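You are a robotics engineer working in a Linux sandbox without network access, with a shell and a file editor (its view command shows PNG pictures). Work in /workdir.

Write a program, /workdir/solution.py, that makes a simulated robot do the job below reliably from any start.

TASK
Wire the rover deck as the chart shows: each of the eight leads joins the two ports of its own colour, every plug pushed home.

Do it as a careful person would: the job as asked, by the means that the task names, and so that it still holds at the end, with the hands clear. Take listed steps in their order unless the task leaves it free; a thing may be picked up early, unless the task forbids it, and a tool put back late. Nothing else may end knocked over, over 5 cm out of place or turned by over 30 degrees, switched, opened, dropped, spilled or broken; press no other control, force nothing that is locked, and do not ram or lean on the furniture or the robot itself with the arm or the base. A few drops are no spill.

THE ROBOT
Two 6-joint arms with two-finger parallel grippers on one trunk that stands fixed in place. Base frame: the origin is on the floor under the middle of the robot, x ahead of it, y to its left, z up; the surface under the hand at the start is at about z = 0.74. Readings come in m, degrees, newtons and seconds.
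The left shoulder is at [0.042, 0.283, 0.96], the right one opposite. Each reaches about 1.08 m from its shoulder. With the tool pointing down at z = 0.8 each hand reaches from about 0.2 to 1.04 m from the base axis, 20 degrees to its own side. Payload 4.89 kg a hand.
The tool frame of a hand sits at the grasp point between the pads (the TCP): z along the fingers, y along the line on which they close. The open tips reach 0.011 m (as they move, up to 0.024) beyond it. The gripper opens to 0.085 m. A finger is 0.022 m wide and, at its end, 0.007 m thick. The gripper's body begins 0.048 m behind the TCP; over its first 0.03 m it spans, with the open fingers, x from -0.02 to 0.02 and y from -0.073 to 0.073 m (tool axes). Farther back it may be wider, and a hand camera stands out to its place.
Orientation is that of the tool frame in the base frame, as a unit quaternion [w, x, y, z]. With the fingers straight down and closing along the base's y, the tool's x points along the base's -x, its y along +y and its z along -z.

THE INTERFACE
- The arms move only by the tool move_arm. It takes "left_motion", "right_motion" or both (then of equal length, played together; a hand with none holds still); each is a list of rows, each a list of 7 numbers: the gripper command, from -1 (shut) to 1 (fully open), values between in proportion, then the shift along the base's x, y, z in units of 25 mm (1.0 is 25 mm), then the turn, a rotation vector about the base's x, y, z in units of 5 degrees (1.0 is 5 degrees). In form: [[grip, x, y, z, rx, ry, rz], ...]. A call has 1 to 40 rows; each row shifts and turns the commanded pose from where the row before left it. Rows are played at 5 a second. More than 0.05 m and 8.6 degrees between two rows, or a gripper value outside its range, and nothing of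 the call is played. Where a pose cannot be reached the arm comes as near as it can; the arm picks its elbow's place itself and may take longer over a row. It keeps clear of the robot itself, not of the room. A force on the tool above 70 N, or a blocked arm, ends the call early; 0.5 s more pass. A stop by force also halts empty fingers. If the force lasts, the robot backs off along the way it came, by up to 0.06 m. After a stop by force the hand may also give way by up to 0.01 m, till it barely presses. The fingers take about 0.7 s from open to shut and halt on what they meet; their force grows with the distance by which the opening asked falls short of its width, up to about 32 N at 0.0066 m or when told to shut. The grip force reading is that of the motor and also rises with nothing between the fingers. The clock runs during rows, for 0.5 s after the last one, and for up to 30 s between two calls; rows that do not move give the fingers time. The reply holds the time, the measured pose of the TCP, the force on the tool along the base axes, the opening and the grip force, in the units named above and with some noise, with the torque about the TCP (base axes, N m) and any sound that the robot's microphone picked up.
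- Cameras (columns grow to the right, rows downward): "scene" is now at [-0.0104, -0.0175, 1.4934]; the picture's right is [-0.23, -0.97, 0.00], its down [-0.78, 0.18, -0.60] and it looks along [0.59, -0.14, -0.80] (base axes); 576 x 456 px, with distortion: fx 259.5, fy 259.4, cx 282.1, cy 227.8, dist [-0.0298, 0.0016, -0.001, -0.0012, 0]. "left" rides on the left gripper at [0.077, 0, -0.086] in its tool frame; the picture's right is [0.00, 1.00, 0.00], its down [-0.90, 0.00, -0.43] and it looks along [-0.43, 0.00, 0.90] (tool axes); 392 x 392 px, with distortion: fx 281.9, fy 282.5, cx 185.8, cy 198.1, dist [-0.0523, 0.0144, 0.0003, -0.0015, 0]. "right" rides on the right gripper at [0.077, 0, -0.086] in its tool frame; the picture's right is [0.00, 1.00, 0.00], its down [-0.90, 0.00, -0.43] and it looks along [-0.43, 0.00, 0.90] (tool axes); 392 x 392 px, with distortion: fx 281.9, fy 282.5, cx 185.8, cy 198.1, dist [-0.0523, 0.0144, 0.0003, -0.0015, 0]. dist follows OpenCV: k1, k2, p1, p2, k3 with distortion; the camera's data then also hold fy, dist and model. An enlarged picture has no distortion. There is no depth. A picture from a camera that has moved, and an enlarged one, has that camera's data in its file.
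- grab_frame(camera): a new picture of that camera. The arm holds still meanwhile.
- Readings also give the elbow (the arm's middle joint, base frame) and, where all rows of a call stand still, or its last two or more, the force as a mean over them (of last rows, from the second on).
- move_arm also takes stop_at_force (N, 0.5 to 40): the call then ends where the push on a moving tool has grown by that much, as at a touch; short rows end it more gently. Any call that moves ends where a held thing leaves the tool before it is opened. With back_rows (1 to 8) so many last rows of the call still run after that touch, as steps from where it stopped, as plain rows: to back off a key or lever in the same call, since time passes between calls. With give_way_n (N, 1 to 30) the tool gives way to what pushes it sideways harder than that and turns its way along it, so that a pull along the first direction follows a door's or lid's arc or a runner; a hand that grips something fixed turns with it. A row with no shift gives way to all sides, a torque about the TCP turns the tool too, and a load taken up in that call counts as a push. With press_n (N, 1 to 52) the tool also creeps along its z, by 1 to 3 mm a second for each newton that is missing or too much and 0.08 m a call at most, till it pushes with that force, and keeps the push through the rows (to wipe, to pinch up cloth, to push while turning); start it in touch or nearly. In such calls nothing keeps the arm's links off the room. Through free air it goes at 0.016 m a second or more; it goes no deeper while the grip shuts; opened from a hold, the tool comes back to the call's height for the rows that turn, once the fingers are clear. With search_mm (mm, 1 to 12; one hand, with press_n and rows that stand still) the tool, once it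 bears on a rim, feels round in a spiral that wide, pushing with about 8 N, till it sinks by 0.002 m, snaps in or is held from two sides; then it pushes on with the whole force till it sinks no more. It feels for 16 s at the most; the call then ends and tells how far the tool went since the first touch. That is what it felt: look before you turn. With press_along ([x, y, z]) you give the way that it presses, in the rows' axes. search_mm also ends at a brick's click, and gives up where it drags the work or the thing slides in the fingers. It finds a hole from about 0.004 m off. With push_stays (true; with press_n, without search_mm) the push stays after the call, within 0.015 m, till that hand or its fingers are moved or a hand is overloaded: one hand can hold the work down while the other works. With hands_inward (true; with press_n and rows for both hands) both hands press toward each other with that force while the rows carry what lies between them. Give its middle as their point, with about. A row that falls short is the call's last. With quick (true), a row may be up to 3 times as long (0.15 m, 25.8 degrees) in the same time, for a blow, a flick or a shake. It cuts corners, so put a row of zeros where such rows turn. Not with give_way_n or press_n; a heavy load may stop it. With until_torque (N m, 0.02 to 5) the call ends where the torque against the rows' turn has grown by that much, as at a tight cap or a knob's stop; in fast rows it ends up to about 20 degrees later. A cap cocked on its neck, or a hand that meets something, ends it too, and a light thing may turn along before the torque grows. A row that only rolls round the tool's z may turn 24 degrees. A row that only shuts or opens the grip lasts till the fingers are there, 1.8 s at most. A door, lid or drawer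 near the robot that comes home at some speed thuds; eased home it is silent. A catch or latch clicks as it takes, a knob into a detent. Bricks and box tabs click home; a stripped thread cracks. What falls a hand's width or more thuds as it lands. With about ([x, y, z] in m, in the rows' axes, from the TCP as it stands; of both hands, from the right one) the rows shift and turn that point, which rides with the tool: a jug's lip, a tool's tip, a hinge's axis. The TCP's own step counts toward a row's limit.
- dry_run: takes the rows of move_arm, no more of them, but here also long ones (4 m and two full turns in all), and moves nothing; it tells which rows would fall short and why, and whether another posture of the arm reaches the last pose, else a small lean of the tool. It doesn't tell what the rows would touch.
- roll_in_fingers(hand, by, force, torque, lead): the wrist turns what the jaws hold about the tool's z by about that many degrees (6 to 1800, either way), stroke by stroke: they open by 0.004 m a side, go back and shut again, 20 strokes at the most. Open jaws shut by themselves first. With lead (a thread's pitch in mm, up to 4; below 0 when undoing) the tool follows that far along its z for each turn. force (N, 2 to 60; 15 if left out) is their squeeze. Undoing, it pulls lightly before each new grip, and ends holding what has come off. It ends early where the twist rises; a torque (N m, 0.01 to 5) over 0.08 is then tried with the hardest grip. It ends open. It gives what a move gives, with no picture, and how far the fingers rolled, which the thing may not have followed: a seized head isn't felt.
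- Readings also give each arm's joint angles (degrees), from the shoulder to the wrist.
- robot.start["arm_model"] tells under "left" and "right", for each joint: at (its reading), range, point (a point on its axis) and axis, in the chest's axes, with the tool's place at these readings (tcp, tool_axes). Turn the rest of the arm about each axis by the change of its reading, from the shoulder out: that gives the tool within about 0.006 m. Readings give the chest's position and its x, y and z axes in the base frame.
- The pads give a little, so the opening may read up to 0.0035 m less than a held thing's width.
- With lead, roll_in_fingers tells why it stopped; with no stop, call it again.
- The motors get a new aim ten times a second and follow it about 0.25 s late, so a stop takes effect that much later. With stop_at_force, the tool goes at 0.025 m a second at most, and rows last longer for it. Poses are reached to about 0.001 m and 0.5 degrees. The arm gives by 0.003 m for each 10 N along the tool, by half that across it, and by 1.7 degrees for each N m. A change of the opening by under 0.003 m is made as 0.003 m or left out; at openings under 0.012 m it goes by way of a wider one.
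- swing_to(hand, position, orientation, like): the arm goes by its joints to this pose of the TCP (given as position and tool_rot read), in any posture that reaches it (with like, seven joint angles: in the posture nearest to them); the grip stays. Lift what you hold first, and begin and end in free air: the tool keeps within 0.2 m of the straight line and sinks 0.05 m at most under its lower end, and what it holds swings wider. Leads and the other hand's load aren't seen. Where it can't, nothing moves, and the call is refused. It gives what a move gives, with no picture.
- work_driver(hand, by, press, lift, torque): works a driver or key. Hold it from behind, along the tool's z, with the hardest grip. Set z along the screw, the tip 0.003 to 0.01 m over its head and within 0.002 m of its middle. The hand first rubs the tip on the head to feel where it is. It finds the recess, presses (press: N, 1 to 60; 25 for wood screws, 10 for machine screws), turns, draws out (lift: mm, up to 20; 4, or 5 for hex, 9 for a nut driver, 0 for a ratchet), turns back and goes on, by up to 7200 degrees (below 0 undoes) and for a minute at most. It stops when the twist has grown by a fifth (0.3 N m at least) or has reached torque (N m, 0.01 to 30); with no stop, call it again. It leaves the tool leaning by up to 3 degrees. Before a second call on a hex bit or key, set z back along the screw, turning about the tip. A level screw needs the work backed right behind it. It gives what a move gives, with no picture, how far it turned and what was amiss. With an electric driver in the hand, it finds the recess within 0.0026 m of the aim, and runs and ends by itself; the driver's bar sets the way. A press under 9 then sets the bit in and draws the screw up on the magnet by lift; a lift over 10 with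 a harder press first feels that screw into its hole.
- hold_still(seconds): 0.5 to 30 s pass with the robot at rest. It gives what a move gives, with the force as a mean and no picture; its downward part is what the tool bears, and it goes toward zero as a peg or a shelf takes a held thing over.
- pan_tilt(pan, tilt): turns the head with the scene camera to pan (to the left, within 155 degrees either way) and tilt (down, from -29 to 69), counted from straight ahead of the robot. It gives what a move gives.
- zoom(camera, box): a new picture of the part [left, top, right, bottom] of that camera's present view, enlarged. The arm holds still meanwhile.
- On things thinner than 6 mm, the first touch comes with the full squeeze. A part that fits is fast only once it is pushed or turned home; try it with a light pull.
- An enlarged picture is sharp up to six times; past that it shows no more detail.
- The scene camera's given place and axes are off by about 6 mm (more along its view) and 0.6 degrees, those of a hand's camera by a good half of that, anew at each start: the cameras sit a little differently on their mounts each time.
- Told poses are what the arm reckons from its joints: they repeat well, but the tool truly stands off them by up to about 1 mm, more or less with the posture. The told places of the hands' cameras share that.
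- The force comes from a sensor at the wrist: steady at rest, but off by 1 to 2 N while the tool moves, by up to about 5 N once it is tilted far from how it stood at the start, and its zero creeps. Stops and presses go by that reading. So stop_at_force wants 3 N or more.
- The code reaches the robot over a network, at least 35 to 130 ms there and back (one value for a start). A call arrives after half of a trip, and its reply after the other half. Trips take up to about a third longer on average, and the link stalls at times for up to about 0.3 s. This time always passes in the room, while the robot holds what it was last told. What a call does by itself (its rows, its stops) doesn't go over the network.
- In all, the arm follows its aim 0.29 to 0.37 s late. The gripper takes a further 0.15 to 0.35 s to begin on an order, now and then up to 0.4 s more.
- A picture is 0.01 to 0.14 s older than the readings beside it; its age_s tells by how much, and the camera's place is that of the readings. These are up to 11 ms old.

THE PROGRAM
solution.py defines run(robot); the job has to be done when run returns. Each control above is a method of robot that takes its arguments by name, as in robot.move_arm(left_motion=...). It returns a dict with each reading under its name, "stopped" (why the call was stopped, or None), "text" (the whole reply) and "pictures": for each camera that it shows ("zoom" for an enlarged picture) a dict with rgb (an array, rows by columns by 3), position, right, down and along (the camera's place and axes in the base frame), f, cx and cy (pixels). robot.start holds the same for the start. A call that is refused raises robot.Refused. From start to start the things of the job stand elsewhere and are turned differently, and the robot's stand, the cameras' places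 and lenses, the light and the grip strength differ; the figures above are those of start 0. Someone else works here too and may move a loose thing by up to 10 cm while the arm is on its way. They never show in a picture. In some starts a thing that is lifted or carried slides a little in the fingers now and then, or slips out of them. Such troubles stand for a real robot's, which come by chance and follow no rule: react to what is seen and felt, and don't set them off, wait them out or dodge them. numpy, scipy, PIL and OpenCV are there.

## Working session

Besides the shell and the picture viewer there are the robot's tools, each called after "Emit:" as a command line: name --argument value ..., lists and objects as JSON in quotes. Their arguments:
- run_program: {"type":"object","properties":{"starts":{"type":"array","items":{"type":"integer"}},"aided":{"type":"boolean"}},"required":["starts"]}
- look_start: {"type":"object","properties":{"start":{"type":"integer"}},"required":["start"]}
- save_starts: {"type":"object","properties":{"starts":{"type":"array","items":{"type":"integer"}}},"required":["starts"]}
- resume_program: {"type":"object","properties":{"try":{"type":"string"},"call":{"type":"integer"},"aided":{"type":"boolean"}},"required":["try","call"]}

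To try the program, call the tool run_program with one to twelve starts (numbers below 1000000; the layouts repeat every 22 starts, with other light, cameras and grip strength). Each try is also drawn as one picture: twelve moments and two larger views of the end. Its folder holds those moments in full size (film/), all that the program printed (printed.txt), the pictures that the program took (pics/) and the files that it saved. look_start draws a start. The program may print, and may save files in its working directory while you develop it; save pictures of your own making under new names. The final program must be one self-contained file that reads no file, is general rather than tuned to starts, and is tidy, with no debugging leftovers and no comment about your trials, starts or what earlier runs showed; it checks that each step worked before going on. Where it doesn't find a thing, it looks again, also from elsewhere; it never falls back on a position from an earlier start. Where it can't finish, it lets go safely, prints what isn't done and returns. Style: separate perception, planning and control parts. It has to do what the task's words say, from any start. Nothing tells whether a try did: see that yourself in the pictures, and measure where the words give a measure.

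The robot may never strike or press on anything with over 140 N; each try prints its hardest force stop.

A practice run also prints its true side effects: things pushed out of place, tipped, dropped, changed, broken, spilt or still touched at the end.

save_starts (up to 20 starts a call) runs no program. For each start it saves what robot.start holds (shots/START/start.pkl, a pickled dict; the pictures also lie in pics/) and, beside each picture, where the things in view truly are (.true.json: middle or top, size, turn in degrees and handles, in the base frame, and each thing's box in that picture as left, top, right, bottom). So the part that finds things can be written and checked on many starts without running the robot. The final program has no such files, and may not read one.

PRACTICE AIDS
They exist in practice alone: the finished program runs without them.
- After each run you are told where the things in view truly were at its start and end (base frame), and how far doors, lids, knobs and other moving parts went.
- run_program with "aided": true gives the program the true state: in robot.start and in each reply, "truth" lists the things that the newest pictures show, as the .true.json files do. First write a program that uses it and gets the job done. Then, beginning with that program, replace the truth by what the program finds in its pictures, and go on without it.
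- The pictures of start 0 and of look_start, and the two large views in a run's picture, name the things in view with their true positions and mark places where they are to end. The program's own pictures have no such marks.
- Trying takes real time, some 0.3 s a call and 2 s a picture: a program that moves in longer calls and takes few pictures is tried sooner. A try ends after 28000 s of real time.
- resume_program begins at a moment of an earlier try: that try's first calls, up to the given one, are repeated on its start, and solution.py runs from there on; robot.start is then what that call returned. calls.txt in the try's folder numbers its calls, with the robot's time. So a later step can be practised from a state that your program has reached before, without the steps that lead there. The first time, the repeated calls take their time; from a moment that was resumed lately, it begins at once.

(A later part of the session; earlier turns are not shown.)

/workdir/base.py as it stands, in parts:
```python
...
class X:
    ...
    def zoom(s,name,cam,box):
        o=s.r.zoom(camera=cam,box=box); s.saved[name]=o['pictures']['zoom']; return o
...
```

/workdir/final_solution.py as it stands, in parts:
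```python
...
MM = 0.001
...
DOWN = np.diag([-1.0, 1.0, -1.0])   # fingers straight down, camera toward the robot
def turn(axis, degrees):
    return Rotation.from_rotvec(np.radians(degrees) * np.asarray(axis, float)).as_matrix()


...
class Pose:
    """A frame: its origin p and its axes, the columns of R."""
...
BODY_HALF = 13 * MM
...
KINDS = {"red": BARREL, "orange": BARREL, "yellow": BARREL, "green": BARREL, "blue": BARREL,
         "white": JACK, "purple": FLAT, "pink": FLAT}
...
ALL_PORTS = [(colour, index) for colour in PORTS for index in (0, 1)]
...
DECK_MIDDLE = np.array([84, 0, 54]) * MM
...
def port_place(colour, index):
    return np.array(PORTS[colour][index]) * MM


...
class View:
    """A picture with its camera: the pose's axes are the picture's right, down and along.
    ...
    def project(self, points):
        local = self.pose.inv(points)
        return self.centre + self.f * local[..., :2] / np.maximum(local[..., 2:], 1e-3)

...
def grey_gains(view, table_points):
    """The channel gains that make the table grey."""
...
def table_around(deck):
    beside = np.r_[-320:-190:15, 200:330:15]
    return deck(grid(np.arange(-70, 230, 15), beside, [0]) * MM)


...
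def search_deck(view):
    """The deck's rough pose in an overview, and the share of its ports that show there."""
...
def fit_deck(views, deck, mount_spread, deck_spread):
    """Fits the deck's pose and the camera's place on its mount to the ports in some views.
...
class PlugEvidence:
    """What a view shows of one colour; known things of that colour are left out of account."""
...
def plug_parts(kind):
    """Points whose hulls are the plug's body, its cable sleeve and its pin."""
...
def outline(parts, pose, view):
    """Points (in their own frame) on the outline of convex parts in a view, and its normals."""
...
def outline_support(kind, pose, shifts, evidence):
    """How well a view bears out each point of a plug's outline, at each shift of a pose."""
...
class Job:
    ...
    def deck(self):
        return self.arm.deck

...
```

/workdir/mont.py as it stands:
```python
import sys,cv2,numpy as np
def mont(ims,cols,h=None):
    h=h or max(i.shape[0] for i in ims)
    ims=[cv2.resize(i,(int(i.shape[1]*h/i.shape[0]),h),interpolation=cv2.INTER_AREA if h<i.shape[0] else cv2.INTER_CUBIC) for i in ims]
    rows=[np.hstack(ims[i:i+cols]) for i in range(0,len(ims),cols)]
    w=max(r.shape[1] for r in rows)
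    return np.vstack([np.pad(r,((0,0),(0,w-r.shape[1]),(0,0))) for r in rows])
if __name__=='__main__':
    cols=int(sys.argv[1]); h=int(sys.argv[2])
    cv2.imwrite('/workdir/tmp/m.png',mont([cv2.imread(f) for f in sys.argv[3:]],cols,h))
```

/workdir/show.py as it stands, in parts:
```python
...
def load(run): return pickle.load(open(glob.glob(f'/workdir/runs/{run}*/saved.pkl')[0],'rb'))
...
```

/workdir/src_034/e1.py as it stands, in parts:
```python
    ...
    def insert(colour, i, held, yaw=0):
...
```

Emit:
run_program --starts '[20,21,7000,7002,7004,7006,7008,7010,7014,7016,7017,7019]'

```text
start 20: the program ran to its end; ended at 1069 s after 585 calls; force stops 0; side effects: none; picture: runs/040_start20/film.png
truly, at the start (base frame, m): red lead middle [0.583, 0.338, 0.743]; red plug middle [0.459, 0.337, 0.746], turned -88.0 degrees; red plug middle [0.707, 0.344, 0.746], turned -88.0 degrees; orange lead middle [0.617, 0.285, 0.743]; orange plug middle [0.494, 0.281, 0.746], turned -87.0 degrees; orange plug middle [0.741, 0.293, 0.746], turned -87.0 degrees; yellow lead middle [0.633, 0.227, 0.743]; yellow plug middle [0.511, 0.205, 0.746], turned -79.0 degrees; yellow plug middle [0.754, 0.252, 0.746], turned -79.0 degrees; green lead middle [0.544, 0.176, 0.743]; green plug middle [0.421, 0.185, 0.746], turned -93.0 degrees; green plug middle [0.668, 0.172, 0.746], turned -93.0 degrees; blue lead middle [0.559, -0.223, 0.743]; blue plug middle [0.435, -0.225, 0.746], turned -90.0 degrees; blue plug middle [0.683, -0.225, 0.746], turned -90.0 degrees; white lead middle [0.548, -0.256, 0.743]
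truly, at the end (base frame, m): red lead middle [0.619, 0.083, 0.842]; red plug middle [0.579, 0.115, 0.808], turned -89.0 degrees; red plug middle [0.659, 0.11, 0.814], turned -105.0 degrees; orange lead middle [0.547, 0.053, 0.842]; orange plug middle [0.579, 0.075, 0.808], turned -90.0 degrees; orange plug middle [0.505, 0.001, 0.808], turned -30.0 degrees; yellow lead middle [0.6, -0.013, 0.864]; yellow plug middle [0.579, 0.035, 0.808], turned 0.0 degrees; yellow plug middle [0.58, -0.039, 0.81], turned 0.0 degrees; green lead middle [0.467, 0.057, 0.846]; green plug middle [0.471, 0.067, 0.816], turned -59.0 degrees; green plug middle [0.464, 0.001, 0.808], turned 0.0 degrees; blue lead middle [0.477, -0.107, 0.863]; blue plug middle [0.471, -0.117, 0.816], turned -135.0 degrees; blue plug middle [0.464, -0.051, 0.808], turned 121.0 degrees; white lead middle [0.558, -0.087, 0.847]
The purple lead: the plug sits badly in the fingers.
The pink lead: the lead slipped out of the fingers.
All eight leads are plugged in.

start 21: the program ran to its end; ended at 1036 s after 554 calls; force stops 0; side effects: none; picture: runs/040_start21/film.png
truly, at the start (base frame, m): red lead middle [0.691, 0.262, 0.743]; red plug middle [0.568, 0.249, 0.746], turned -83.0 degrees; red plug middle [0.814, 0.28, 0.746], turned -83.0 degrees; orange lead middle [0.618, 0.214, 0.745]; orange plug middle [0.495, 0.214, 0.746], turned -90.0 degrees; orange plug middle [0.742, 0.221, 0.746], turned -88.0 degrees; yellow lead middle [0.584, 0.218, 0.743]; yellow plug middle [0.466, 0.255, 0.746], turned -106.0 degrees; yellow plug middle [0.703, 0.183, 0.746], turned -107.0 degrees; green lead middle [0.584, 0.118, 0.743]; green plug middle [0.461, 0.125, 0.746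], turned -92.0 degrees; green plug middle [0.708, 0.115, 0.746], turned -92.0 degrees; blue lead middle [0.585, -0.283, 0.743]; blue plug middle [0.462, -0.273, 0.746], turned -95.0 degrees; blue plug middle [0.708, -0.296, 0.746], turned -95.0 degrees; white lead middle [0.586, -0.333, 0.744]
truly, at the end (base frame, m): red lead middle [0.67, 0.034, 0.844]; red plug middle [0.629, 0.065, 0.808], turned -90.0 degrees; red plug middle [0.709, 0.06, 0.814], turned -89.0 degrees; orange lead middle [0.597, 0.003, 0.842]; orange plug middle [0.629, 0.025, 0.808], turned -89.0 degrees; orange plug middle [0.555, -0.049, 0.808], turned -30.0 degrees; yellow lead middle [0.638, -0.046, 0.875]; yellow plug middle [0.629, -0.015, 0.808], turned 1.0 degrees; yellow plug middle [0.629, -0.089, 0.81], turned 90.0 degrees; green lead middle [0.518, 0.007, 0.844]; green plug middle [0.521, 0.017, 0.816], turned -59.0 degrees; green plug middle [0.514, -0.049, 0.808], turned 0.0 degrees; blue lead middle [0.527, -0.157, 0.864]; blue plug middle [0.521, -0.167, 0.816], turned -135.0 degrees; blue plug middle [0.514, -0.102, 0.808], turned 121.0 degrees; white lead middle [0.609, -0.136, 0.85]
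All eight leads are plugged in.

start 7000: the program ran to its end; ended at 1080 s after 563 calls; force stops 0; side effects: none; picture: runs/040_start7000/film.png
truly, at the start (base frame, m): red lead middle [0.441, 0.429, 0.743]; red plug middle [0.317, 0.429, 0.746], turned -88.0 degrees; red plug middle [0.564, 0.435, 0.746], turned -88.0 degrees; orange lead middle [0.467, 0.361, 0.743]; orange plug middle [0.344, 0.366, 0.746], turned -91.0 degrees; orange plug middle [0.591, 0.36, 0.746], turned -91.0 degrees; yellow lead middle [0.426, 0.32, 0.743]; yellow plug middle [0.303, 0.321, 0.746], turned -89.0 degrees; yellow plug middle [0.55, 0.324, 0.746], turned -89.0 degrees; green lead middle [0.416, 0.266, 0.743]; green plug middle [0.292, 0.263, 0.746], turned -87.0 degrees; green plug middle [0.539, 0.274, 0.746], turned -87.0 degrees; blue lead middle [0.531, -0.136, 0.743]; blue plug middle [0.41, -0.11, 0.746], turned -103.0 degrees; blue plug middle [0.65, -0.167, 0.746], turned -103.0 degrees; white lead middle [0.448, -0.186, 0.743]
truly, at the end (base frame, m): red lead middle [0.522, 0.193, 0.871]; red plug middle [0.479, 0.215, 0.808], turned -90.0 degrees; red plug middle [0.559, 0.21, 0.814], turned -105.0 degrees; orange lead middle [0.449, 0.152, 0.848]; orange plug middle [0.479, 0.175, 0.808], turned -90.0 degrees; orange plug middle [0.405, 0.101, 0.808], turned -30.0 degrees; yellow lead middle [0.498, 0.089, 0.867]; yellow plug middle [0.479, 0.135, 0.808], turned 0.0 degrees; yellow plug middle [0.479, 0.061, 0.81], turned 0.0 degrees; green lead middle [0.369, 0.158, 0.85]; green plug middle [0.371, 0.167, 0.816], turned -60.0 degrees; green plug middle [0.364, 0.101, 0.808], turned 0.0 degrees; blue lead middle [0.373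, -0.008, 0.853]; blue plug middle [0.371, -0.017, 0.816], turned -135.0 degrees; blue plug middle [0.364, 0.049, 0.808], turned -180.0 degrees; white lead middle [0.455, 0.014, 0.852]
All eight leads are plugged in.

start 7002: the program ran to its end; ended at 996 s after 525 calls; force stops 0; side effects: none; picture: runs/040_start7002/film.png
truly, at the start (base frame, m): red lead middle [0.568, 0.198, 0.743]; red plug middle [0.445, 0.198, 0.746], turned -89.0 degrees; red plug middle [0.692, 0.202, 0.746], turned -89.0 degrees; orange lead middle [0.499, 0.225, 0.743]; orange plug middle [0.376, 0.239, 0.746], turned -95.0 degrees; orange plug middle [0.622, 0.216, 0.746], turned -95.0 degrees; yellow lead middle [0.507, 0.164, 0.743]; yellow plug middle [0.384, 0.163, 0.746], turned -89.0 degrees; yellow plug middle [0.631, 0.169, 0.746], turned -89.0 degrees; green lead middle [0.487, 0.115, 0.743]; green plug middle [0.363, 0.112, 0.746], turned -88.0 degrees; green plug middle [0.61, 0.122, 0.746], turned -88.0 degrees; blue lead middle [0.566, -0.275, 0.743]; blue plug middle [0.443, -0.282, 0.746], turned -87.0 degrees; blue plug middle [0.69, -0.271, 0.746], turned -87.0 degrees; white lead middle [0.497, -0.296, 0.743]
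truly, at the end (base frame, m): red lead middle [0.568, 0.035, 0.856]; red plug middle [0.528, 0.065, 0.808], turned -89.0 degrees; red plug middle [0.609, 0.06, 0.814], turned -105.0 degrees; orange lead middle [0.496, 0.003, 0.841]; orange plug middle [0.529, 0.025, 0.808], turned -89.0 degrees; orange plug middle [0.455, -0.049, 0.808], turned -30.0 degrees; yellow lead middle [0.546, -0.067, 0.864]; yellow plug middle [0.529, -0.016, 0.808], turned 0.0 degrees; yellow plug middle [0.529, -0.089, 0.81], turned -1.0 degrees; green lead middle [0.416, 0.007, 0.847]; green plug middle [0.421, 0.017, 0.816], turned -59.0 degrees; green plug middle [0.414, -0.049, 0.808], turned 0.0 degrees; blue lead middle [0.43, -0.136, 0.875]; blue plug middle [0.421, -0.167, 0.816], turned -150.0 degrees; blue plug middle [0.414, -0.101, 0.808], turned 179.0 degrees; white lead middle [0.503, -0.138, 0.856]
All eight leads are plugged in.

start 7004: the program ran to its end; ended at 1132 s after 584 calls; force stops 0; side effects: none; picture: runs/040_start7004/film.png
truly, at the start (base frame, m): red lead middle [0.416, 0.423, 0.743]; red plug middle [0.293, 0.426, 0.746], turned -90.0 degrees; red plug middle [0.54, 0.425, 0.746], turned -90.0 degrees; orange lead middle [0.434, 0.361, 0.743]; orange plug middle [0.311, 0.366, 0.746], turned -91.0 degrees; orange plug middle [0.558, 0.36, 0.746], turned -91.0 degrees; yellow lead middle [0.445, 0.324, 0.743]; yellow plug middle [0.321, 0.326, 0.746], turned -90.0 degrees; yellow plug middle [0.569, 0.325, 0.746], turned -90.0 degrees; green lead middle [0.447, 0.287, 0.743]; green plug middle [0.323, 0.294, 0.746], turned -92.0 degrees; green plug middle [0.57, 0.286, 0.746], turned -92.0 degrees; blue lead middle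 [0.445, -0.119, 0.743]; blue plug middle [0.321, -0.12, 0.746], turned -91.0 degrees; blue plug middle [0.569, -0.123, 0.746], turned -91.0 degrees; white lead middle [0.552, -0.16, 0.743]
truly, at the end (base frame, m): red lead middle [0.523, 0.203, 0.877]; red plug middle [0.559, 0.21, 0.814], turned 76.0 degrees; red plug middle [0.478, 0.215, 0.808], turned 90.0 degrees; orange lead middle [0.449, 0.152, 0.849]; orange plug middle [0.479, 0.175, 0.808], turned -89.0 degrees; orange plug middle [0.405, 0.101, 0.808], turned -31.0 degrees; yellow lead middle [0.496, 0.09, 0.869]; yellow plug middle [0.479, 0.135, 0.808], turned 1.0 degrees; yellow plug middle [0.479, 0.061, 0.81], turned 1.0 degrees; green lead middle [0.37, 0.157, 0.851]; green plug middle [0.371, 0.167, 0.816], turned -59.0 degrees; green plug middle [0.364, 0.101, 0.808], turned 0.0 degrees; blue lead middle [0.375, -0.007, 0.856]; blue plug middle [0.371, -0.017, 0.816], turned -136.0 degrees; blue plug middle [0.364, 0.049, 0.808], turned -180.0 degrees; white lead middle [0.456, 0.014, 0.849]
All eight leads are plugged in.

start 7006: the program ran to its end; ended at 1066 s after 566 calls; force stops 0; side effects: none; picture: runs/040_start7006/film.png
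truly, at the start (base frame, m): red lead middle [0.466, 0.325, 0.743]; red plug middle [0.343, 0.317, 0.746], turned -85.0 degrees; red plug middle [0.59, 0.338, 0.746], turned -85.0 degrees; orange lead middle [0.57, 0.279, 0.743]; orange plug middle [0.451, 0.246, 0.746], turned -74.0 degrees; orange plug middle [0.688, 0.317, 0.746], turned -74.0 degrees; yellow lead middle [0.498, 0.257, 0.743]; yellow plug middle [0.374, 0.264, 0.746], turned -91.0 degrees; yellow plug middle [0.621, 0.252, 0.746], turned -93.0 degrees; green lead middle [0.479, 0.216, 0.743]; green plug middle [0.356, 0.231, 0.746], turned -96.0 degrees; green plug middle [0.603, 0.207, 0.746], turned -96.0 degrees; blue lead middle [0.481, -0.219, 0.743]; blue plug middle [0.357, -0.214, 0.746], turned -93.0 degrees; blue plug middle [0.604, -0.229, 0.746], turned -93.0 degrees; white lead middle [0.476, -0.263, 0.743]
truly, at the end (base frame, m): red lead middle [0.569, 0.083, 0.852]; red plug middle [0.529, 0.115, 0.808], turned -91.0 degrees; red plug middle [0.609, 0.11, 0.814], turned -105.0 degrees; orange lead middle [0.499, 0.053, 0.837]; orange plug middle [0.529, 0.075, 0.808], turned -90.0 degrees; orange plug middle [0.455, 0.001, 0.808], turned -32.0 degrees; yellow lead middle [0.539, 0.003, 0.875]; yellow plug middle [0.529, 0.035, 0.808], turned 0.0 degrees; yellow plug middle [0.529, -0.039, 0.81], turned 90.0 degrees; green lead middle [0.418, 0.057, 0.845]; green plug middle [0.421, 0.067, 0.816], turned -60.0 degrees; green plug middle [0.415, 0.001, 0.808], turned -1.0 degrees; blue lead middle [0.426, -0.103, 0.867]; blue plug middle [0.421, -0.117, 0.816], turned -135.0 degrees; blue plug middle [0.414, -0.051, 0.808], turned 121.0 degrees; white lead middle [0.506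, -0.079, 0.853]
The white lead: the plug sits badly in the fingers.
All eight leads are plugged in.

start 7008: the program ran to its end; ended at 908 s after 467 calls; force stops 0; side effects: none; picture: runs/040_start7008/film.png
truly, at the start (base frame, m): red lead middle [0.577, 0.221, 0.743]; red plug middle [0.456, 0.242, 0.746], turned -99.0 degrees; red plug middle [0.7, 0.204, 0.746], turned -99.0 degrees; orange lead middle [0.627, 0.158, 0.743]; orange plug middle [0.503, 0.151, 0.746], turned -86.0 degrees; orange plug middle [0.75, 0.169, 0.746], turned -86.0 degrees; yellow lead middle [0.462, 0.216, 0.743]; yellow plug middle [0.344, 0.252, 0.746], turned -106.0 degrees; yellow plug middle [0.582, 0.184, 0.746], turned -106.0 degrees; green lead middle [0.554, 0.127, 0.743]; green plug middle [0.43, 0.13, 0.746], turned -90.0 degrees; green plug middle [0.678, 0.129, 0.746], turned -90.0 degrees; blue lead middle [0.504, -0.294, 0.743]; blue plug middle [0.38, -0.297, 0.746], turned -89.0 degrees; blue plug middle [0.628, -0.295, 0.746], turned -89.0 degrees; white lead middle [0.505, -0.328, 0.743]
truly, at the end (base frame, m): red lead middle [0.573, 0.041, 0.868]; red plug middle [0.529, 0.065, 0.808], turned -90.0 degrees; red plug middle [0.609, 0.06, 0.814], turned -106.0 degrees; orange lead middle [0.499, 0.004, 0.847]; orange plug middle [0.53, 0.025, 0.808], turned -90.0 degrees; orange plug middle [0.455, -0.049, 0.808], turned -30.0 degrees; yellow lead middle [0.532, -0.04, 0.874]; yellow plug middle [0.529, -0.015, 0.808], turned -1.0 degrees; yellow plug middle [0.529, -0.089, 0.81], turned 91.0 degrees; green lead middle [0.417, 0.008, 0.845]; green plug middle [0.421, 0.017, 0.816], turned -58.0 degrees; green plug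 middle [0.414, -0.049, 0.808], turned -1.0 degrees; blue lead middle [0.433, -0.145, 0.869]; blue plug middle [0.421, -0.166, 0.816], turned -137.0 degrees; blue plug middle [0.414, -0.101, 0.808], turned 180.0 degrees; white lead middle [0.505, -0.138, 0.854]
All eight leads are plugged in.

start 7010: the program ran to its end; ended at 1065 s after 561 calls; force stops 0; side effects: none; picture: runs/040_start7010/film.png
truly, at the start (base frame, m): red lead middle [0.749, 0.243, 0.743]; red plug middle [0.626, 0.252, 0.746], turned -93.0 degrees; red plug middle [0.873, 0.238, 0.746], turned -93.0 degrees; orange lead middle [0.618, 0.223, 0.743]; orange plug middle [0.494, 0.227, 0.746], turned -91.0 degrees; orange plug middle [0.741, 0.223, 0.746], turned -91.0 degrees; yellow lead middle [0.623, 0.162, 0.743]; yellow plug middle [0.499, 0.166, 0.746], turned -90.0 degrees; yellow plug middle [0.746, 0.163, 0.746], turned -90.0 degrees; green lead middle [0.645, 0.12, 0.743]; green plug middle [0.521, 0.123, 0.746], turned -90.0 degrees; green plug middle [0.769, 0.122, 0.746], turned -90.0 degrees; blue lead middle [0.683, -0.289, 0.743]; blue plug middle [0.559, -0.291, 0.746], turned -90.0 degrees; blue plug middle [0.807, -0.292, 0.746], turned -90.0 degrees; white lead middle [0.657, -0.373, 0.743]
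truly, at the end (base frame, m): red lead middle [0.722, 0.033, 0.843]; red plug middle [0.68, 0.065, 0.808], turned -90.0 degrees; red plug middle [0.759, 0.06, 0.814], turned -90.0 degrees; orange lead middle [0.648, 0.002, 0.838]; orange plug middle [0.679, 0.025, 0.808], turned -91.0 degrees; orange plug middle [0.605, -0.049, 0.808], turned -31.0 degrees; yellow lead middle [0.697, -0.068, 0.859]; yellow plug middle [0.679, -0.089, 0.81], turned -166.0 degrees; yellow plug middle [0.679, -0.015, 0.808], turned 165.0 degrees; green lead middle [0.567, 0.008, 0.845]; green plug middle [0.571, 0.017, 0.816], turned -60.0 degrees; green plug middle [0.564, -0.049, 0.808], turned -1.0 degrees; blue lead middle [0.567, -0.159, 0.854]; blue plug middle [0.571, -0.167, 0.816], turned -136.0 degrees; blue plug middle [0.564, -0.101, 0.808], turned 121.0 degrees; white lead middle [0.649, -0.141, 0.849]
All eight leads are plugged in.

start 7014: the program ran to its end; ended at 1055 s after 548 calls; force stops 0; side effects: none; picture: runs/040_start7014/film.png
truly, at the start (base frame, m): red lead middle [0.578, 0.275, 0.743]; red plug middle [0.455, 0.264, 0.746], turned -84.0 degrees; red plug middle [0.701, 0.291, 0.746], turned -84.0 degrees; orange lead middle [0.721, 0.215, 0.743]; orange plug middle [0.598, 0.216, 0.746], turned -89.0 degrees; orange plug middle [0.845, 0.219, 0.746], turned -89.0 degrees; yellow lead middle [0.631, 0.198, 0.743]; yellow plug middle [0.507, 0.205, 0.746], turned -92.0 degrees; yellow plug middle [0.754, 0.196, 0.746], turned -92.0 degrees; green lead middle [0.583, 0.145, 0.743]; green plug middle [0.459, 0.14, 0.746], turned -87.0 degrees; green plug middle [0.706, 0.154, 0.746], turned -87.0 degrees; blue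 lead middle [0.601, -0.293, 0.743]; blue plug middle [0.477, -0.29, 0.746], turned -92.0 degrees; blue plug middle [0.724, -0.3, 0.746], turned -92.0 degrees; white lead middle [0.565, -0.363, 0.743]
truly, at the end (base frame, m): red lead middle [0.67, 0.033, 0.844]; red plug middle [0.629, 0.065, 0.808], turned -90.0 degrees; red plug middle [0.709, 0.06, 0.814], turned -90.0 degrees; orange lead middle [0.599, 0.002, 0.851]; orange plug middle [0.629, 0.025, 0.808], turned -89.0 degrees; orange plug middle [0.555, -0.049, 0.808], turned -45.0 degrees; yellow lead middle [0.638, -0.045, 0.875]; yellow plug middle [0.629, -0.015, 0.808], turned 0.0 degrees; yellow plug middle [0.629, -0.089, 0.81], turned 90.0 degrees; green lead middle [0.518, 0.008, 0.847]; green plug middle [0.514, -0.049, 0.808], turned -180.0 degrees; green plug middle [0.521, 0.017, 0.816], turned 120.0 degrees; blue lead middle [0.52, -0.158, 0.86]; blue plug middle [0.521, -0.167, 0.816], turned -135.0 degrees; blue plug middle [0.514, -0.101, 0.808], turned 121.0 degrees; white lead middle [0.606, -0.137, 0.847]
All eight leads are plugged in.

start 7016: the program ran to its end; ended at 1081 s after 562 calls; force stops 0; side effects: none; picture: runs/040_start7016/film.png
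truly, at the start (base frame, m): red lead middle [0.583, 0.338, 0.743]; red plug middle [0.459, 0.337, 0.746], turned -88.0 degrees; red plug middle [0.707, 0.344, 0.746], turned -88.0 degrees; orange lead middle [0.617, 0.285, 0.743]; orange plug middle [0.494, 0.281, 0.746], turned -87.0 degrees; orange plug middle [0.741, 0.293, 0.746], turned -87.0 degrees; yellow lead middle [0.633, 0.227, 0.743]; yellow plug middle [0.511, 0.205, 0.746], turned -79.0 degrees; yellow plug middle [0.754, 0.252, 0.746], turned -79.0 degrees; green lead middle [0.544, 0.176, 0.743]; green plug middle [0.421, 0.185, 0.746], turned -93.0 degrees; green plug middle [0.668, 0.172, 0.746], turned -93.0 degrees; blue lead middle [0.559, -0.223, 0.743]; blue plug middle [0.435, -0.225, 0.746], turned -90.0 degrees; blue plug middle [0.683, -0.225, 0.746], turned -90.0 degrees; white lead middle [0.548, -0.256, 0.743]
truly, at the end (base frame, m): red lead middle [0.619, 0.084, 0.844]; red plug middle [0.579, 0.115, 0.808], turned -90.0 degrees; red plug middle [0.659, 0.11, 0.814], turned -105.0 degrees; orange lead middle [0.547, 0.053, 0.841]; orange plug middle [0.579, 0.075, 0.808], turned -89.0 degrees; orange plug middle [0.505, 0.001, 0.808], turned -32.0 degrees; yellow lead middle [0.598, -0.01, 0.867]; yellow plug middle [0.579, 0.035, 0.808], turned 0.0 degrees; yellow plug middle [0.579, -0.039, 0.81], turned 0.0 degrees; green lead middle [0.467, 0.057, 0.846]; green plug middle [0.471, 0.067, 0.816], turned -60.0 degrees; green plug middle [0.464, 0.001, 0.808], turned 0.0 degrees; blue lead middle [0.477, -0.105, 0.859]; blue plug middle [0.471, -0.116, 0.816], turned -136.0 degrees; blue plug middle [0.464, -0.051, 0.808], turned 180.0 degrees; white lead middle [0.556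, -0.088, 0.847]
All eight leads are plugged in.

start 7017: the program ran to its end; ended at 1060 s after 557 calls; force stops 0; side effects: none; picture: runs/040_start7017/film.png
truly, at the start (base frame, m): red lead middle [0.691, 0.262, 0.743]; red plug middle [0.568, 0.249, 0.746], turned -83.0 degrees; red plug middle [0.814, 0.28, 0.746], turned -83.0 degrees; orange lead middle [0.618, 0.214, 0.745]; orange plug middle [0.495, 0.214, 0.746], turned -90.0 degrees; orange plug middle [0.742, 0.221, 0.746], turned -88.0 degrees; yellow lead middle [0.584, 0.218, 0.743]; yellow plug middle [0.466, 0.255, 0.746], turned -106.0 degrees; yellow plug middle [0.703, 0.183, 0.746], turned -107.0 degrees; green lead middle [0.584, 0.118, 0.743]; green plug middle [0.461, 0.125, 0.746], turned -92.0 degrees; green plug middle [0.708, 0.115, 0.746], turned -92.0 degrees; blue lead middle [0.585, -0.283, 0.743]; blue plug middle [0.462, -0.273, 0.746], turned -95.0 degrees; blue plug middle [0.708, -0.296, 0.746], turned -95.0 degrees; white lead middle [0.586, -0.333, 0.744]
truly, at the end (base frame, m): red lead middle [0.669, 0.034, 0.841]; red plug middle [0.629, 0.065, 0.808], turned -90.0 degrees; red plug middle [0.709, 0.06, 0.814], turned -105.0 degrees; orange lead middle [0.597, 0.003, 0.841]; orange plug middle [0.629, 0.025, 0.808], turned -89.0 degrees; orange plug middle [0.555, -0.049, 0.808], turned -31.0 degrees; yellow lead middle [0.637, -0.047, 0.876]; yellow plug middle [0.629, -0.015, 0.808], turned 0.0 degrees; yellow plug middle [0.629, -0.089, 0.81], turned 90.0 degrees; green lead middle [0.516, 0.007, 0.845]; green plug middle [0.521, 0.017, 0.816], turned -60.0 degrees; green plug middle [0.514, -0.049, 0.808], turned 0.0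 degrees; blue lead middle [0.527, -0.157, 0.858]; blue plug middle [0.521, -0.167, 0.816], turned -136.0 degrees; blue plug middle [0.514, -0.101, 0.808], turned 165.0 degrees; white lead middle [0.606, -0.138, 0.845]
All eight leads are plugged in.

start 7019: the program ran to its end; ended at 1052 s after 521 calls; force stops 0; side effects: none; picture: runs/040_start7019/film.png
truly, at the start (base frame, m): red lead middle [0.739, 0.339, 0.745]; red plug middle [0.624, 0.383, 0.746], turned -108.0 degrees; red plug middle [0.856, 0.297, 0.746], turned -111.0 degrees; orange lead middle [0.643, 0.354, 0.743]; orange plug middle [0.521, 0.37, 0.746], turned -96.0 degrees; orange plug middle [0.767, 0.353, 0.746], turned -89.0 degrees; yellow lead middle [0.63, 0.299, 0.743]; yellow plug middle [0.509, 0.325, 0.746], turned -101.0 degrees; yellow plug middle [0.752, 0.278, 0.746], turned -101.0 degrees; green lead middle [0.642, 0.24, 0.743]; green plug middle [0.519, 0.254, 0.746], turned -95.0 degrees; green plug middle [0.766, 0.232, 0.746], turned -95.0 degrees; blue lead middle [0.663, -0.171, 0.743]; blue plug middle [0.54, -0.181, 0.746], turned -86.0 degrees; blue plug middle [0.787, -0.165, 0.746], turned -86.0 degrees; white lead middle [0.653, -0.228, 0.743]
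truly, at the end (base frame, m): red lead middle [0.718, 0.134, 0.848]; red plug middle [0.678, 0.165, 0.808], turned -90.0 degrees; red plug middle [0.759, 0.16, 0.814], turned -104.0 degrees; orange lead middle [0.647, 0.104, 0.843]; orange plug middle [0.678, 0.125, 0.808], turned -90.0 degrees; orange plug middle [0.605, 0.051, 0.808], turned -29.0 degrees; yellow lead middle [0.698, 0.04, 0.868]; yellow plug middle [0.679, 0.085, 0.808], turned 0.0 degrees; yellow plug middle [0.679, 0.011, 0.81], turned 16.0 degrees; green lead middle [0.581, 0.099, 0.847]; green plug middle [0.571, 0.117, 0.816], turned -149.0 degrees; green plug middle [0.564, 0.051, 0.808], turned 16.0 degrees; blue lead middle [0.569, -0.058, 0.858]; blue plug middle [0.571, -0.067, 0.816], turned -135.0 degrees; blue plug middle [0.564, -0.001, 0.808], turned 121.0 degrees; white lead middle [0.657, -0.036, 0.85]
The green lead: the plug sits badly in the fingers.
All eight leads are plugged in.
```

```bash
cd /workdir && ls runs/040_start20 runs/040_start20/film | tr '\n' ' '; ls runs/040_start20/pics | wc -l; ls runs/040_start20/pics | head -14 | tr '\n' ' '; ls runs/040_start20/pics | tail -4 | tr '\n' ' '; cat runs/040_start20/pics/$(ls runs/040_start20/pics | grep json | tail -1) | tr -d ' \n' | cut -c1-500; echo; tail -3 runs/040_start20/calls.txt
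```

```text
runs/040_start20: calls.txt film film.png pics printed.txt solution.py  runs/040_start20/film: 00_0s.png 01_32s.png 02_71s.png 03_129s.png 04_184s.png 05_258s.png 06_363s.png 07_505s.png 08_660s.png 09_819s.png 10_961s.png 11_1069s.png 368
000_left.json 000_left.png 000_right.json 000_right.png 000_scene.json 000_scene.png 001_scene.json 001_scene.png 003_left.json 003_left.png 005_right.json 005_right.png 009_zoom.json 009_zoom.png 631_zoom.json 631_zoom.png 642_zoom.json 642_zoom.png {"position":[-0.0153,-0.0073,1.486],"right":[-0.1041,-0.9946,0.0001],"down":[-0.8504,0.089,-0.5186],"along":[0.5158,-0.054,-0.855],"f":1051.3,"cx":336.5,"cy":380.1,"age_s":0.019}

583 1064.0 s move_arm
584 1069.1 s move_arm
585 1069.2 s zoom
```

```bash
cd /workdir && cat > t_final.py <<'E'
import sys,glob,json,cv2
sys.path.insert(0,'/workdir')
from final_solution import *
from mont import mont
ims=[]
for d in sorted(glob.glob(f'/workdir/runs/{sys.argv[1]}_start*'),key=lambda s:int(s.split('start')[1])):
    f=sorted(glob.glob(d+'/pics/*zoom.json'),key=lambda s:int(s.split('/')[-1].split('_')[0]))[-1]
    pic=json.load(open(f)); bgr=cv2.imread(f[:-4]+'png'); pic['rgb']=bgr[...,::-1]
    v=View(pic); deck,_=search_deck(v); g=grey_gains(v,table_around(deck)); v=View(pic,gains=g)
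    f0=sorted(glob.glob(d+'/pics/*zoom.json'))[1]; p0=json.load(open(f0)); p0['rgb']=cv2.imread(f0[:-4]+'png')[...,::-1]
    v0=View(p0,gains=g); deck,_=search_deck(v0); deck,err=fit_deck([v0],deck,6*MM,30*MM); v=View(pic,err,g)
    out=[]
    for c in ('white','purple','pink','red','blue'):
        ev=PlugEvidence(v,c,deck(DECK_MIDDLE)); k=KINDS[c]
        for i in (0,1):
            zs=np.arange(-3,12,.5)*MM; best=(-1e9,0)
            for yaw in ([0] if k.flat else range(0,90,10)):
                pose=Pose(deck(port_place(c,i))+BODY_HALF*Z,deck.R@turn(Z,yaw)@DOWN)
                pts,_=outline(plug_parts(k),pose,v)
                s=outline_support(k,pose,np.outer(zs,Z),ev)[:,pts[:,2]<BODY_HALF+.1*MM].sum(1)
                best=max(best,(s.max(),zs[s.argmax()]/MM))
            out.append('%4.1f'%best[1])
    print(d.split('start')[1].rjust(5),*out)
    u=v.project(deck(np.array([port_place(*p)+h*Z for p in ALL_PORTS for h in (-.015,.05)])))
    lo=np.maximum(u.min(0)-30,0).astype(int); hi=(u.max(0)+[30,10]).astype(int)
    im=cv2.resize(bgr[lo[1]:hi[1],lo[0]:hi[0]],(640,450),interpolation=cv2.INTER_CUBIC); cv2.putText(im,d.split('start')[1],(5,24),0,.8,(0,255,255),2); ims.append(im)
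cv2.imwrite('/workdir/tmp/m.png',np.vstack([np.hstack(ims[i:i+3]) for i in range(0,12,3)]))
E
echo "height over seated, mm:  white x2, purple x2, pink x2, red x2, blue x2"; python3 t_final.py 040; cmp solution.py runs/040_start20/solution.py && echo same
```

```text
height over seated, mm:  white x2, purple x2, pink x2, red x2, blue x2
   20 -0.5  1.0  0.0 -1.0  0.5 -0.5 -1.0 -1.5  1.0  0.5
   21  0.5  1.0  0.0  0.0  1.0  0.5  0.0 -1.0 -0.5  1.5
 7000 -1.0 -1.0 -1.5  0.0 -1.0  1.0 -0.5 -0.5  0.5  2.0
 7002  0.5 -0.5 -1.0  0.5 -1.0  2.5  0.5  0.5 -0.5  0.5
 7004  0.5  0.0 -1.0  0.0  0.0  0.0 -1.5  0.0  0.5 -0.5
 7006  1.0  1.0  0.0 -1.0  0.0  0.5  0.5 -1.0  0.5 -1.0
 7008  0.0  0.5 -0.5 -0.5 -0.5  0.5 -1.0 -0.5  0.5  0.0
 7010  1.0  0.0  1.0 -0.5  0.5  0.5  1.0 -0.5  0.0  0.5
 7014  1.0 -0.5  0.0 -1.0  0.0  0.0  0.0 -1.0  1.0 -0.5
 7016  1.0  1.5  0.0  0.5  0.0 -0.5  0.0 -1.0 -1.0 -2.0
 7017  0.5  1.0 -0.5 -0.5 -0.5 -0.5 -1.0 -1.0  1.0  1.0
 7019  0.0  0.0  0.0  0.0  0.5  0.5  0.0  0.0  1.0 -0.5
same
```

View /workdir/tmp/m.png

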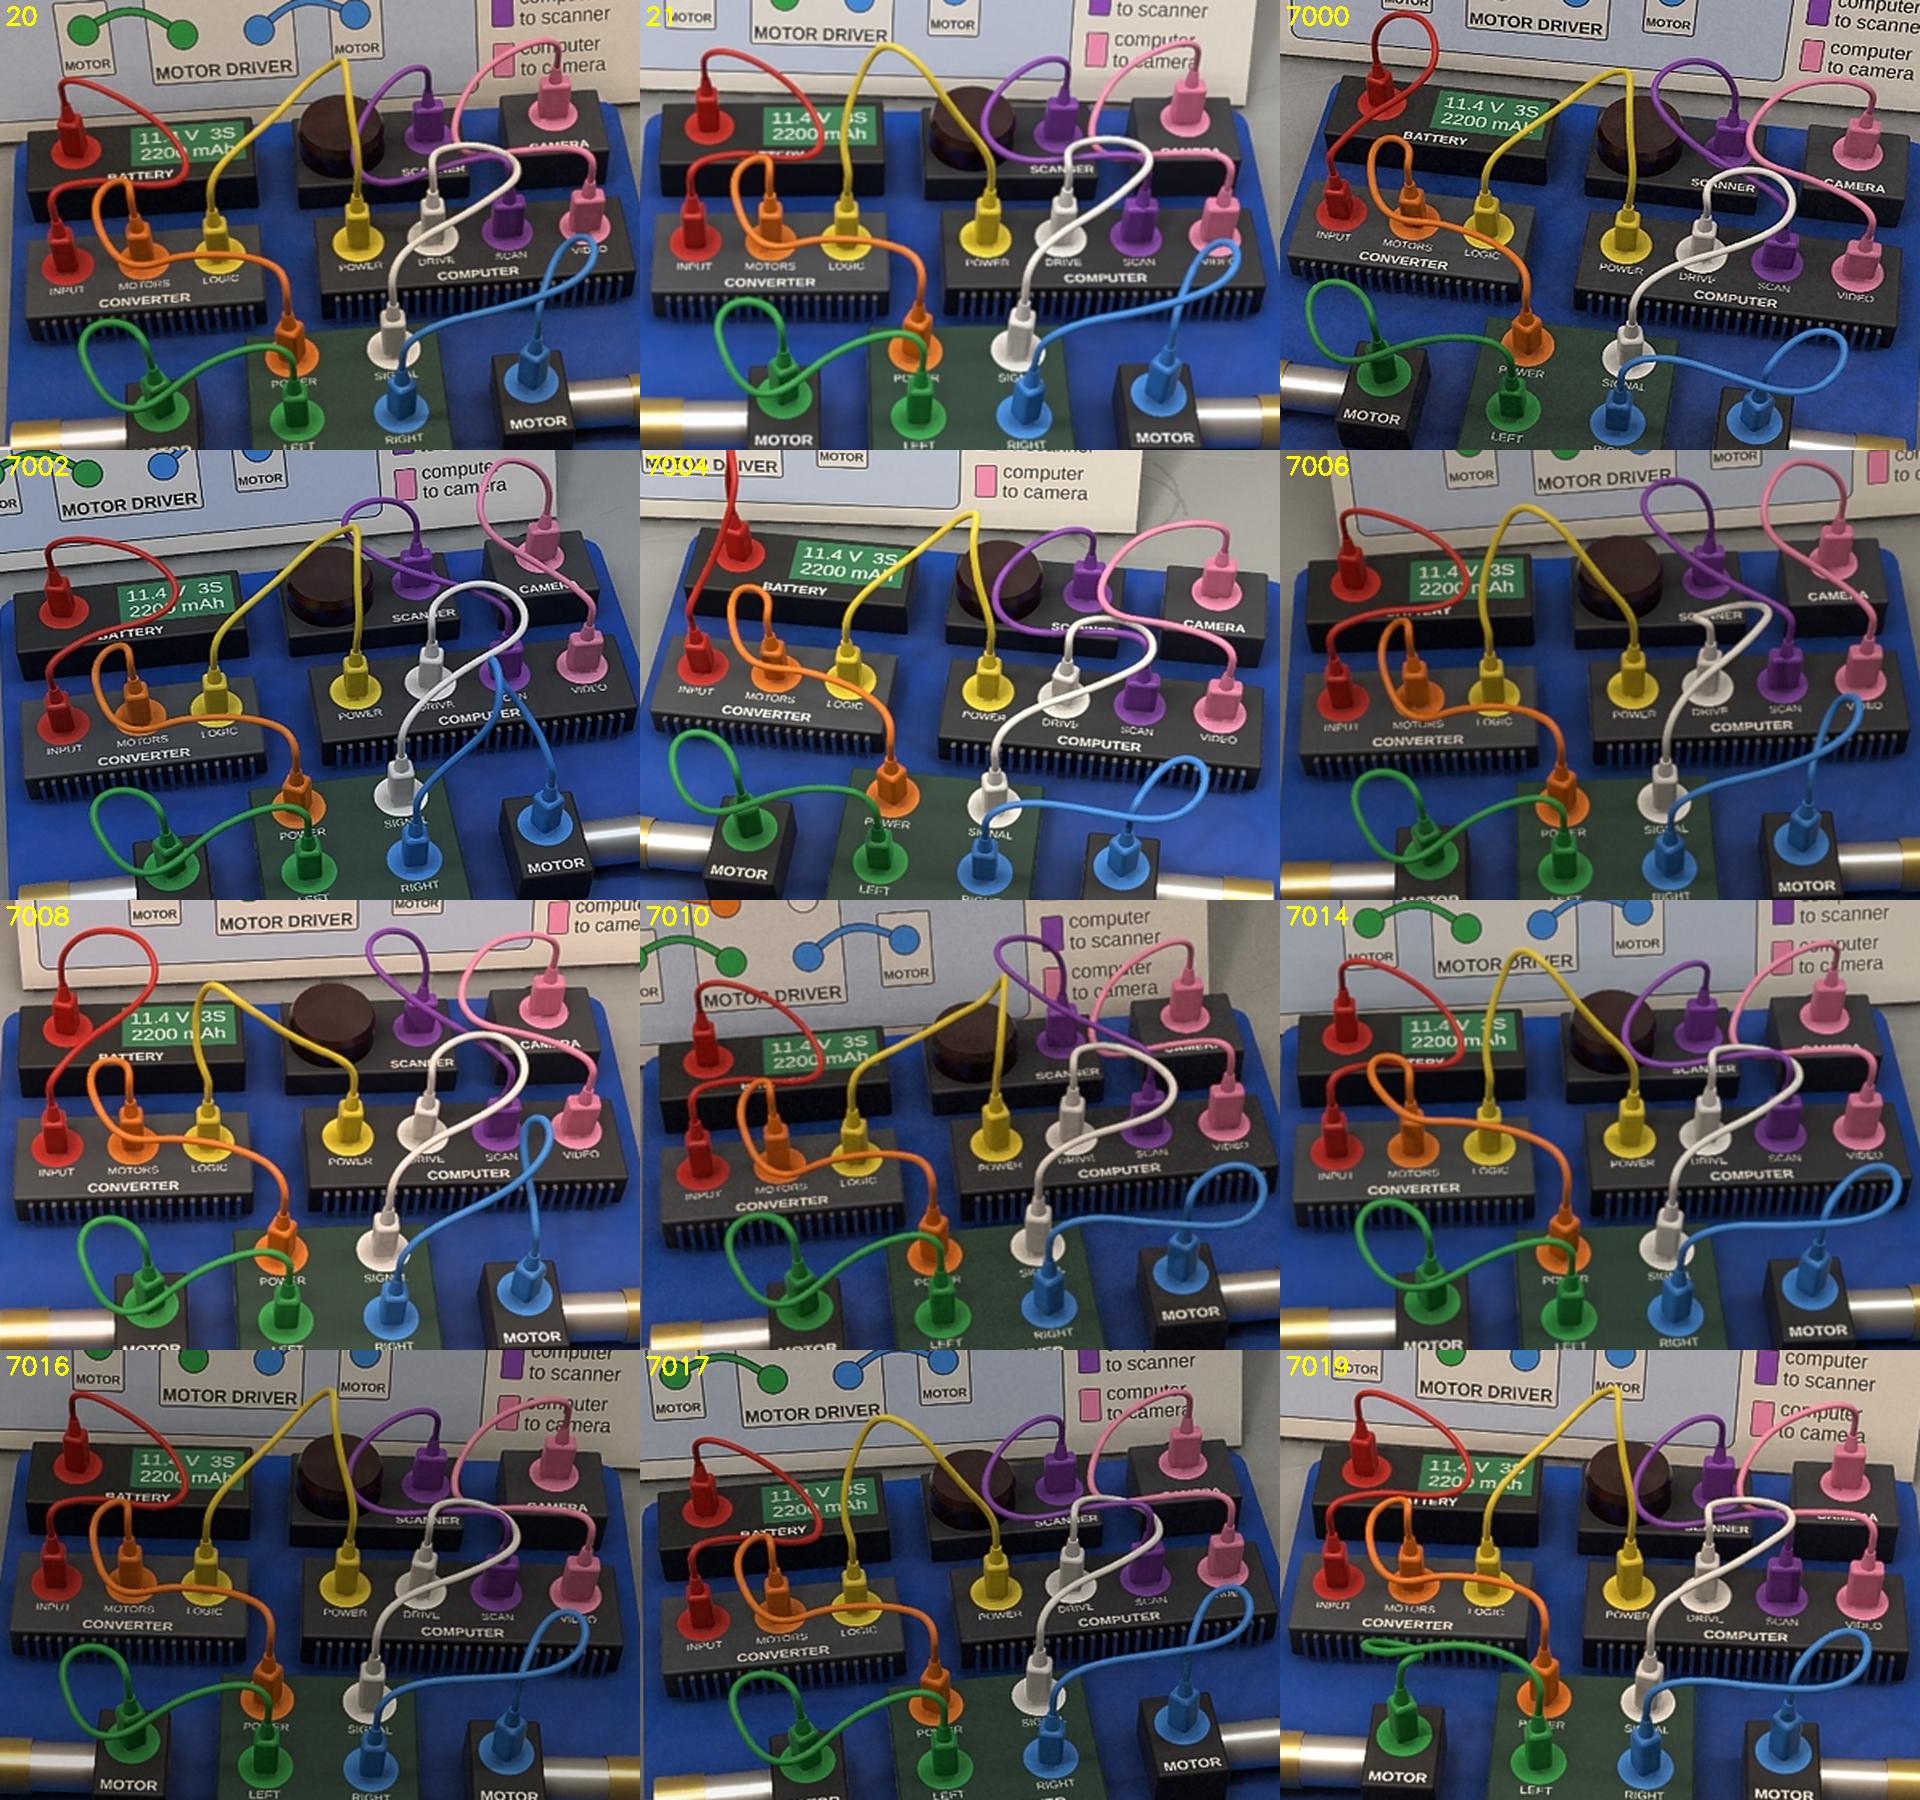

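```bash
cd /workdir && cat > solution.py <<'E'
def run(robot):
    t = robot.grab_frame(camera='scene').get('truth')
    t = t['things'] if isinstance(t, dict) else t
    for e in t:
        if e['name'] in ('pink plug', 'purple plug', 'white plug'):
            print(e['name'], e['centre'], e.get('tilt'))
E
```

```text
(no output)
```

Emit:
resume_program --try "040_start7002" --call 525 --aided true

```text
start 7002: the program ran to its end; ended at 996 s after 1 calls; force stops 0; side effects: none; picture: runs/041_start7002/film.png
truly, at the start (base frame, m): red lead middle [0.568, 0.198, 0.743]; red plug middle [0.445, 0.198, 0.746], turned -89.0 degrees; red plug middle [0.692, 0.202, 0.746], turned -89.0 degrees; orange lead middle [0.499, 0.225, 0.743]; orange plug middle [0.376, 0.239, 0.746], turned -95.0 degrees; orange plug middle [0.622, 0.216, 0.746], turned -95.0 degrees; yellow lead middle [0.507, 0.164, 0.743]; yellow plug middle [0.384, 0.163, 0.746], turned -89.0 degrees; yellow plug middle [0.631, 0.169, 0.746], turned -89.0 degrees; green lead middle [0.487, 0.115, 0.743]; green plug middle [0.363, 0.112, 0.746], turned -88.0 degrees; green plug middle [0.61, 0.122, 0.746], turned -88.0 degrees; blue lead middle [0.566, -0.275, 0.743]; blue plug middle [0.443, -0.282, 0.746], turned -87.0 degrees; blue plug middle [0.69, -0.271, 0.746], turned -87.0 degrees; white lead middle [0.497, -0.296, 0.743]
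truly, at the end (base frame, m): red lead middle [0.568, 0.035, 0.856]; red plug middle [0.528, 0.065, 0.808], turned -89.0 degrees; red plug middle [0.609, 0.06, 0.814], turned -105.0 degrees; orange lead middle [0.496, 0.003, 0.841]; orange plug middle [0.529, 0.025, 0.808], turned -89.0 degrees; orange plug middle [0.455, -0.049, 0.808], turned -30.0 degrees; yellow lead middle [0.546, -0.067, 0.864]; yellow plug middle [0.529, -0.016, 0.808], turned 0.0 degrees; yellow plug middle [0.529, -0.089, 0.81], turned -1.0 degrees; green lead middle [0.416, 0.007, 0.847]; green plug middle [0.421, 0.017, 0.816], turned -59.0 degrees; green plug middle [0.414, -0.049, 0.808], turned 0.0 degrees; blue lead middle [0.43, -0.136, 0.875]; blue plug middle [0.421, -0.167, 0.816], turned -150.0 degrees; blue plug middle [0.414, -0.101, 0.808], turned 179.0 degrees; white lead middle [0.503, -0.138, 0.856]
```

```bash
cd /workdir && cp final_solution.py solution.py && cmp solution.py runs/040_start20/solution.py && echo "final restored" && grep -cE "open\(|pickle|truth|trace" solution.py; wc -l solution.py
```

```text
final restored
0
1737 solution.py
```

```bash
cd /workdir && cat runs/041_start7002/printed.txt; ls runs/041_start7002 runs/041_start7002/pics | tr '\n' ' '; cat > solution.py <<'E'
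def run(robot):
    for kind, r in (('frame', robot.grab_frame(camera='scene')),
                    ('zoom', robot.zoom(camera='scene', box=[290, 150, 400, 260])),
                    ('zoom2', robot.zoom(camera='scene', box=[320, 150, 410, 240]))):
        t = r.get('truth')
        t = t['things'] if isinstance(t, dict) else t
        print(kind, len(t), [(e['name'], e['centre'], e.get('tilt')) for e in t if 'pink' in e['name'] or 'purple' in e['name'] or 'white' in e['name']])
E
```

```text
runs/041_start7002: calls.txt film film.png pics printed.txt solution.py  runs/041_start7002/pics: 579_zoom.json 579_zoom.png 580_scene.json 580_scene.png 
```

Emit:
resume_program --try "040_start7002" --call 525 --aided true

```text
start 7002: the program ran to its end; ended at 996 s after 3 calls; force stops 0; side effects: none; picture: runs/042_start7002/film.png
truly, at the start (base frame, m): red lead middle [0.568, 0.198, 0.743]; red plug middle [0.445, 0.198, 0.746], turned -89.0 degrees; red plug middle [0.692, 0.202, 0.746], turned -89.0 degrees; orange lead middle [0.499, 0.225, 0.743]; orange plug middle [0.376, 0.239, 0.746], turned -95.0 degrees; orange plug middle [0.622, 0.216, 0.746], turned -95.0 degrees; yellow lead middle [0.507, 0.164, 0.743]; yellow plug middle [0.384, 0.163, 0.746], turned -89.0 degrees; yellow plug middle [0.631, 0.169, 0.746], turned -89.0 degrees; green lead middle [0.487, 0.115, 0.743]; green plug middle [0.363, 0.112, 0.746], turned -88.0 degrees; green plug middle [0.61, 0.122, 0.746], turned -88.0 degrees; blue lead middle [0.566, -0.275, 0.743]; blue plug middle [0.443, -0.282, 0.746], turned -87.0 degrees; blue plug middle [0.69, -0.271, 0.746], turned -87.0 degrees; white lead middle [0.497, -0.296, 0.743]
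truly, at the end (base frame, m): red lead middle [0.568, 0.035, 0.856]; red plug middle [0.528, 0.065, 0.808], turned -89.0 degrees; red plug middle [0.609, 0.06, 0.814], turned -105.0 degrees; orange lead middle [0.496, 0.003, 0.841]; orange plug middle [0.529, 0.025, 0.808], turned -89.0 degrees; orange plug middle [0.455, -0.049, 0.808], turned -30.0 degrees; yellow lead middle [0.546, -0.067, 0.864]; yellow plug middle [0.529, -0.089, 0.81], turned -1.0 degrees; green lead middle [0.416, 0.007, 0.847]; green plug middle [0.421, 0.017, 0.816], turned -59.0 degrees; green plug middle [0.414, -0.049, 0.808], turned 0.0 degrees; blue lead middle [0.43, -0.136, 0.875]; blue plug middle [0.421, -0.167, 0.816], turned -150.0 degrees; blue plug middle [0.414, -0.101, 0.808], turned 179.0 degrees; white lead middle [0.503, -0.138, 0.856]; white plug middle [0.455, -0.101, 0.806], turned 0.0 degrees
frame 16 [('white lead', [0.503, -0.138, 0.856], None)]
zoom 16 [('white lead', [0.503, -0.138, 0.856], None), ('white plug', [0.455, -0.101, 0.806], 1)]
zoom2 16 [('white lead', [0.503, -0.138, 0.856], None), ('white plug', [0.455, -0.101, 0.806], 1)]
```

```bash
cd /workdir && cp final_solution.py solution.py && cmp solution.py runs/040_start20/solution.py && echo "final restored"
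```

```text
final restored
```

```bash
cd /workdir && cat > solution.py <<'E'
def run(robot):
    seen = set()
    for pan in (-70, -80, -88, -96):
        robot.pan_tilt(pan=pan, tilt=35)
        t = robot.grab_frame(camera='scene').get('truth')
        t = t['things'] if isinstance(t, dict) else t
        seen |= {(e['name'], tuple(e['centre']), e.get('tilt')) for e in t if e['name'] in ('pink plug', 'purple plug', 'white plug')}
    print(sorted(seen))
E
```

```text
(no output)
```

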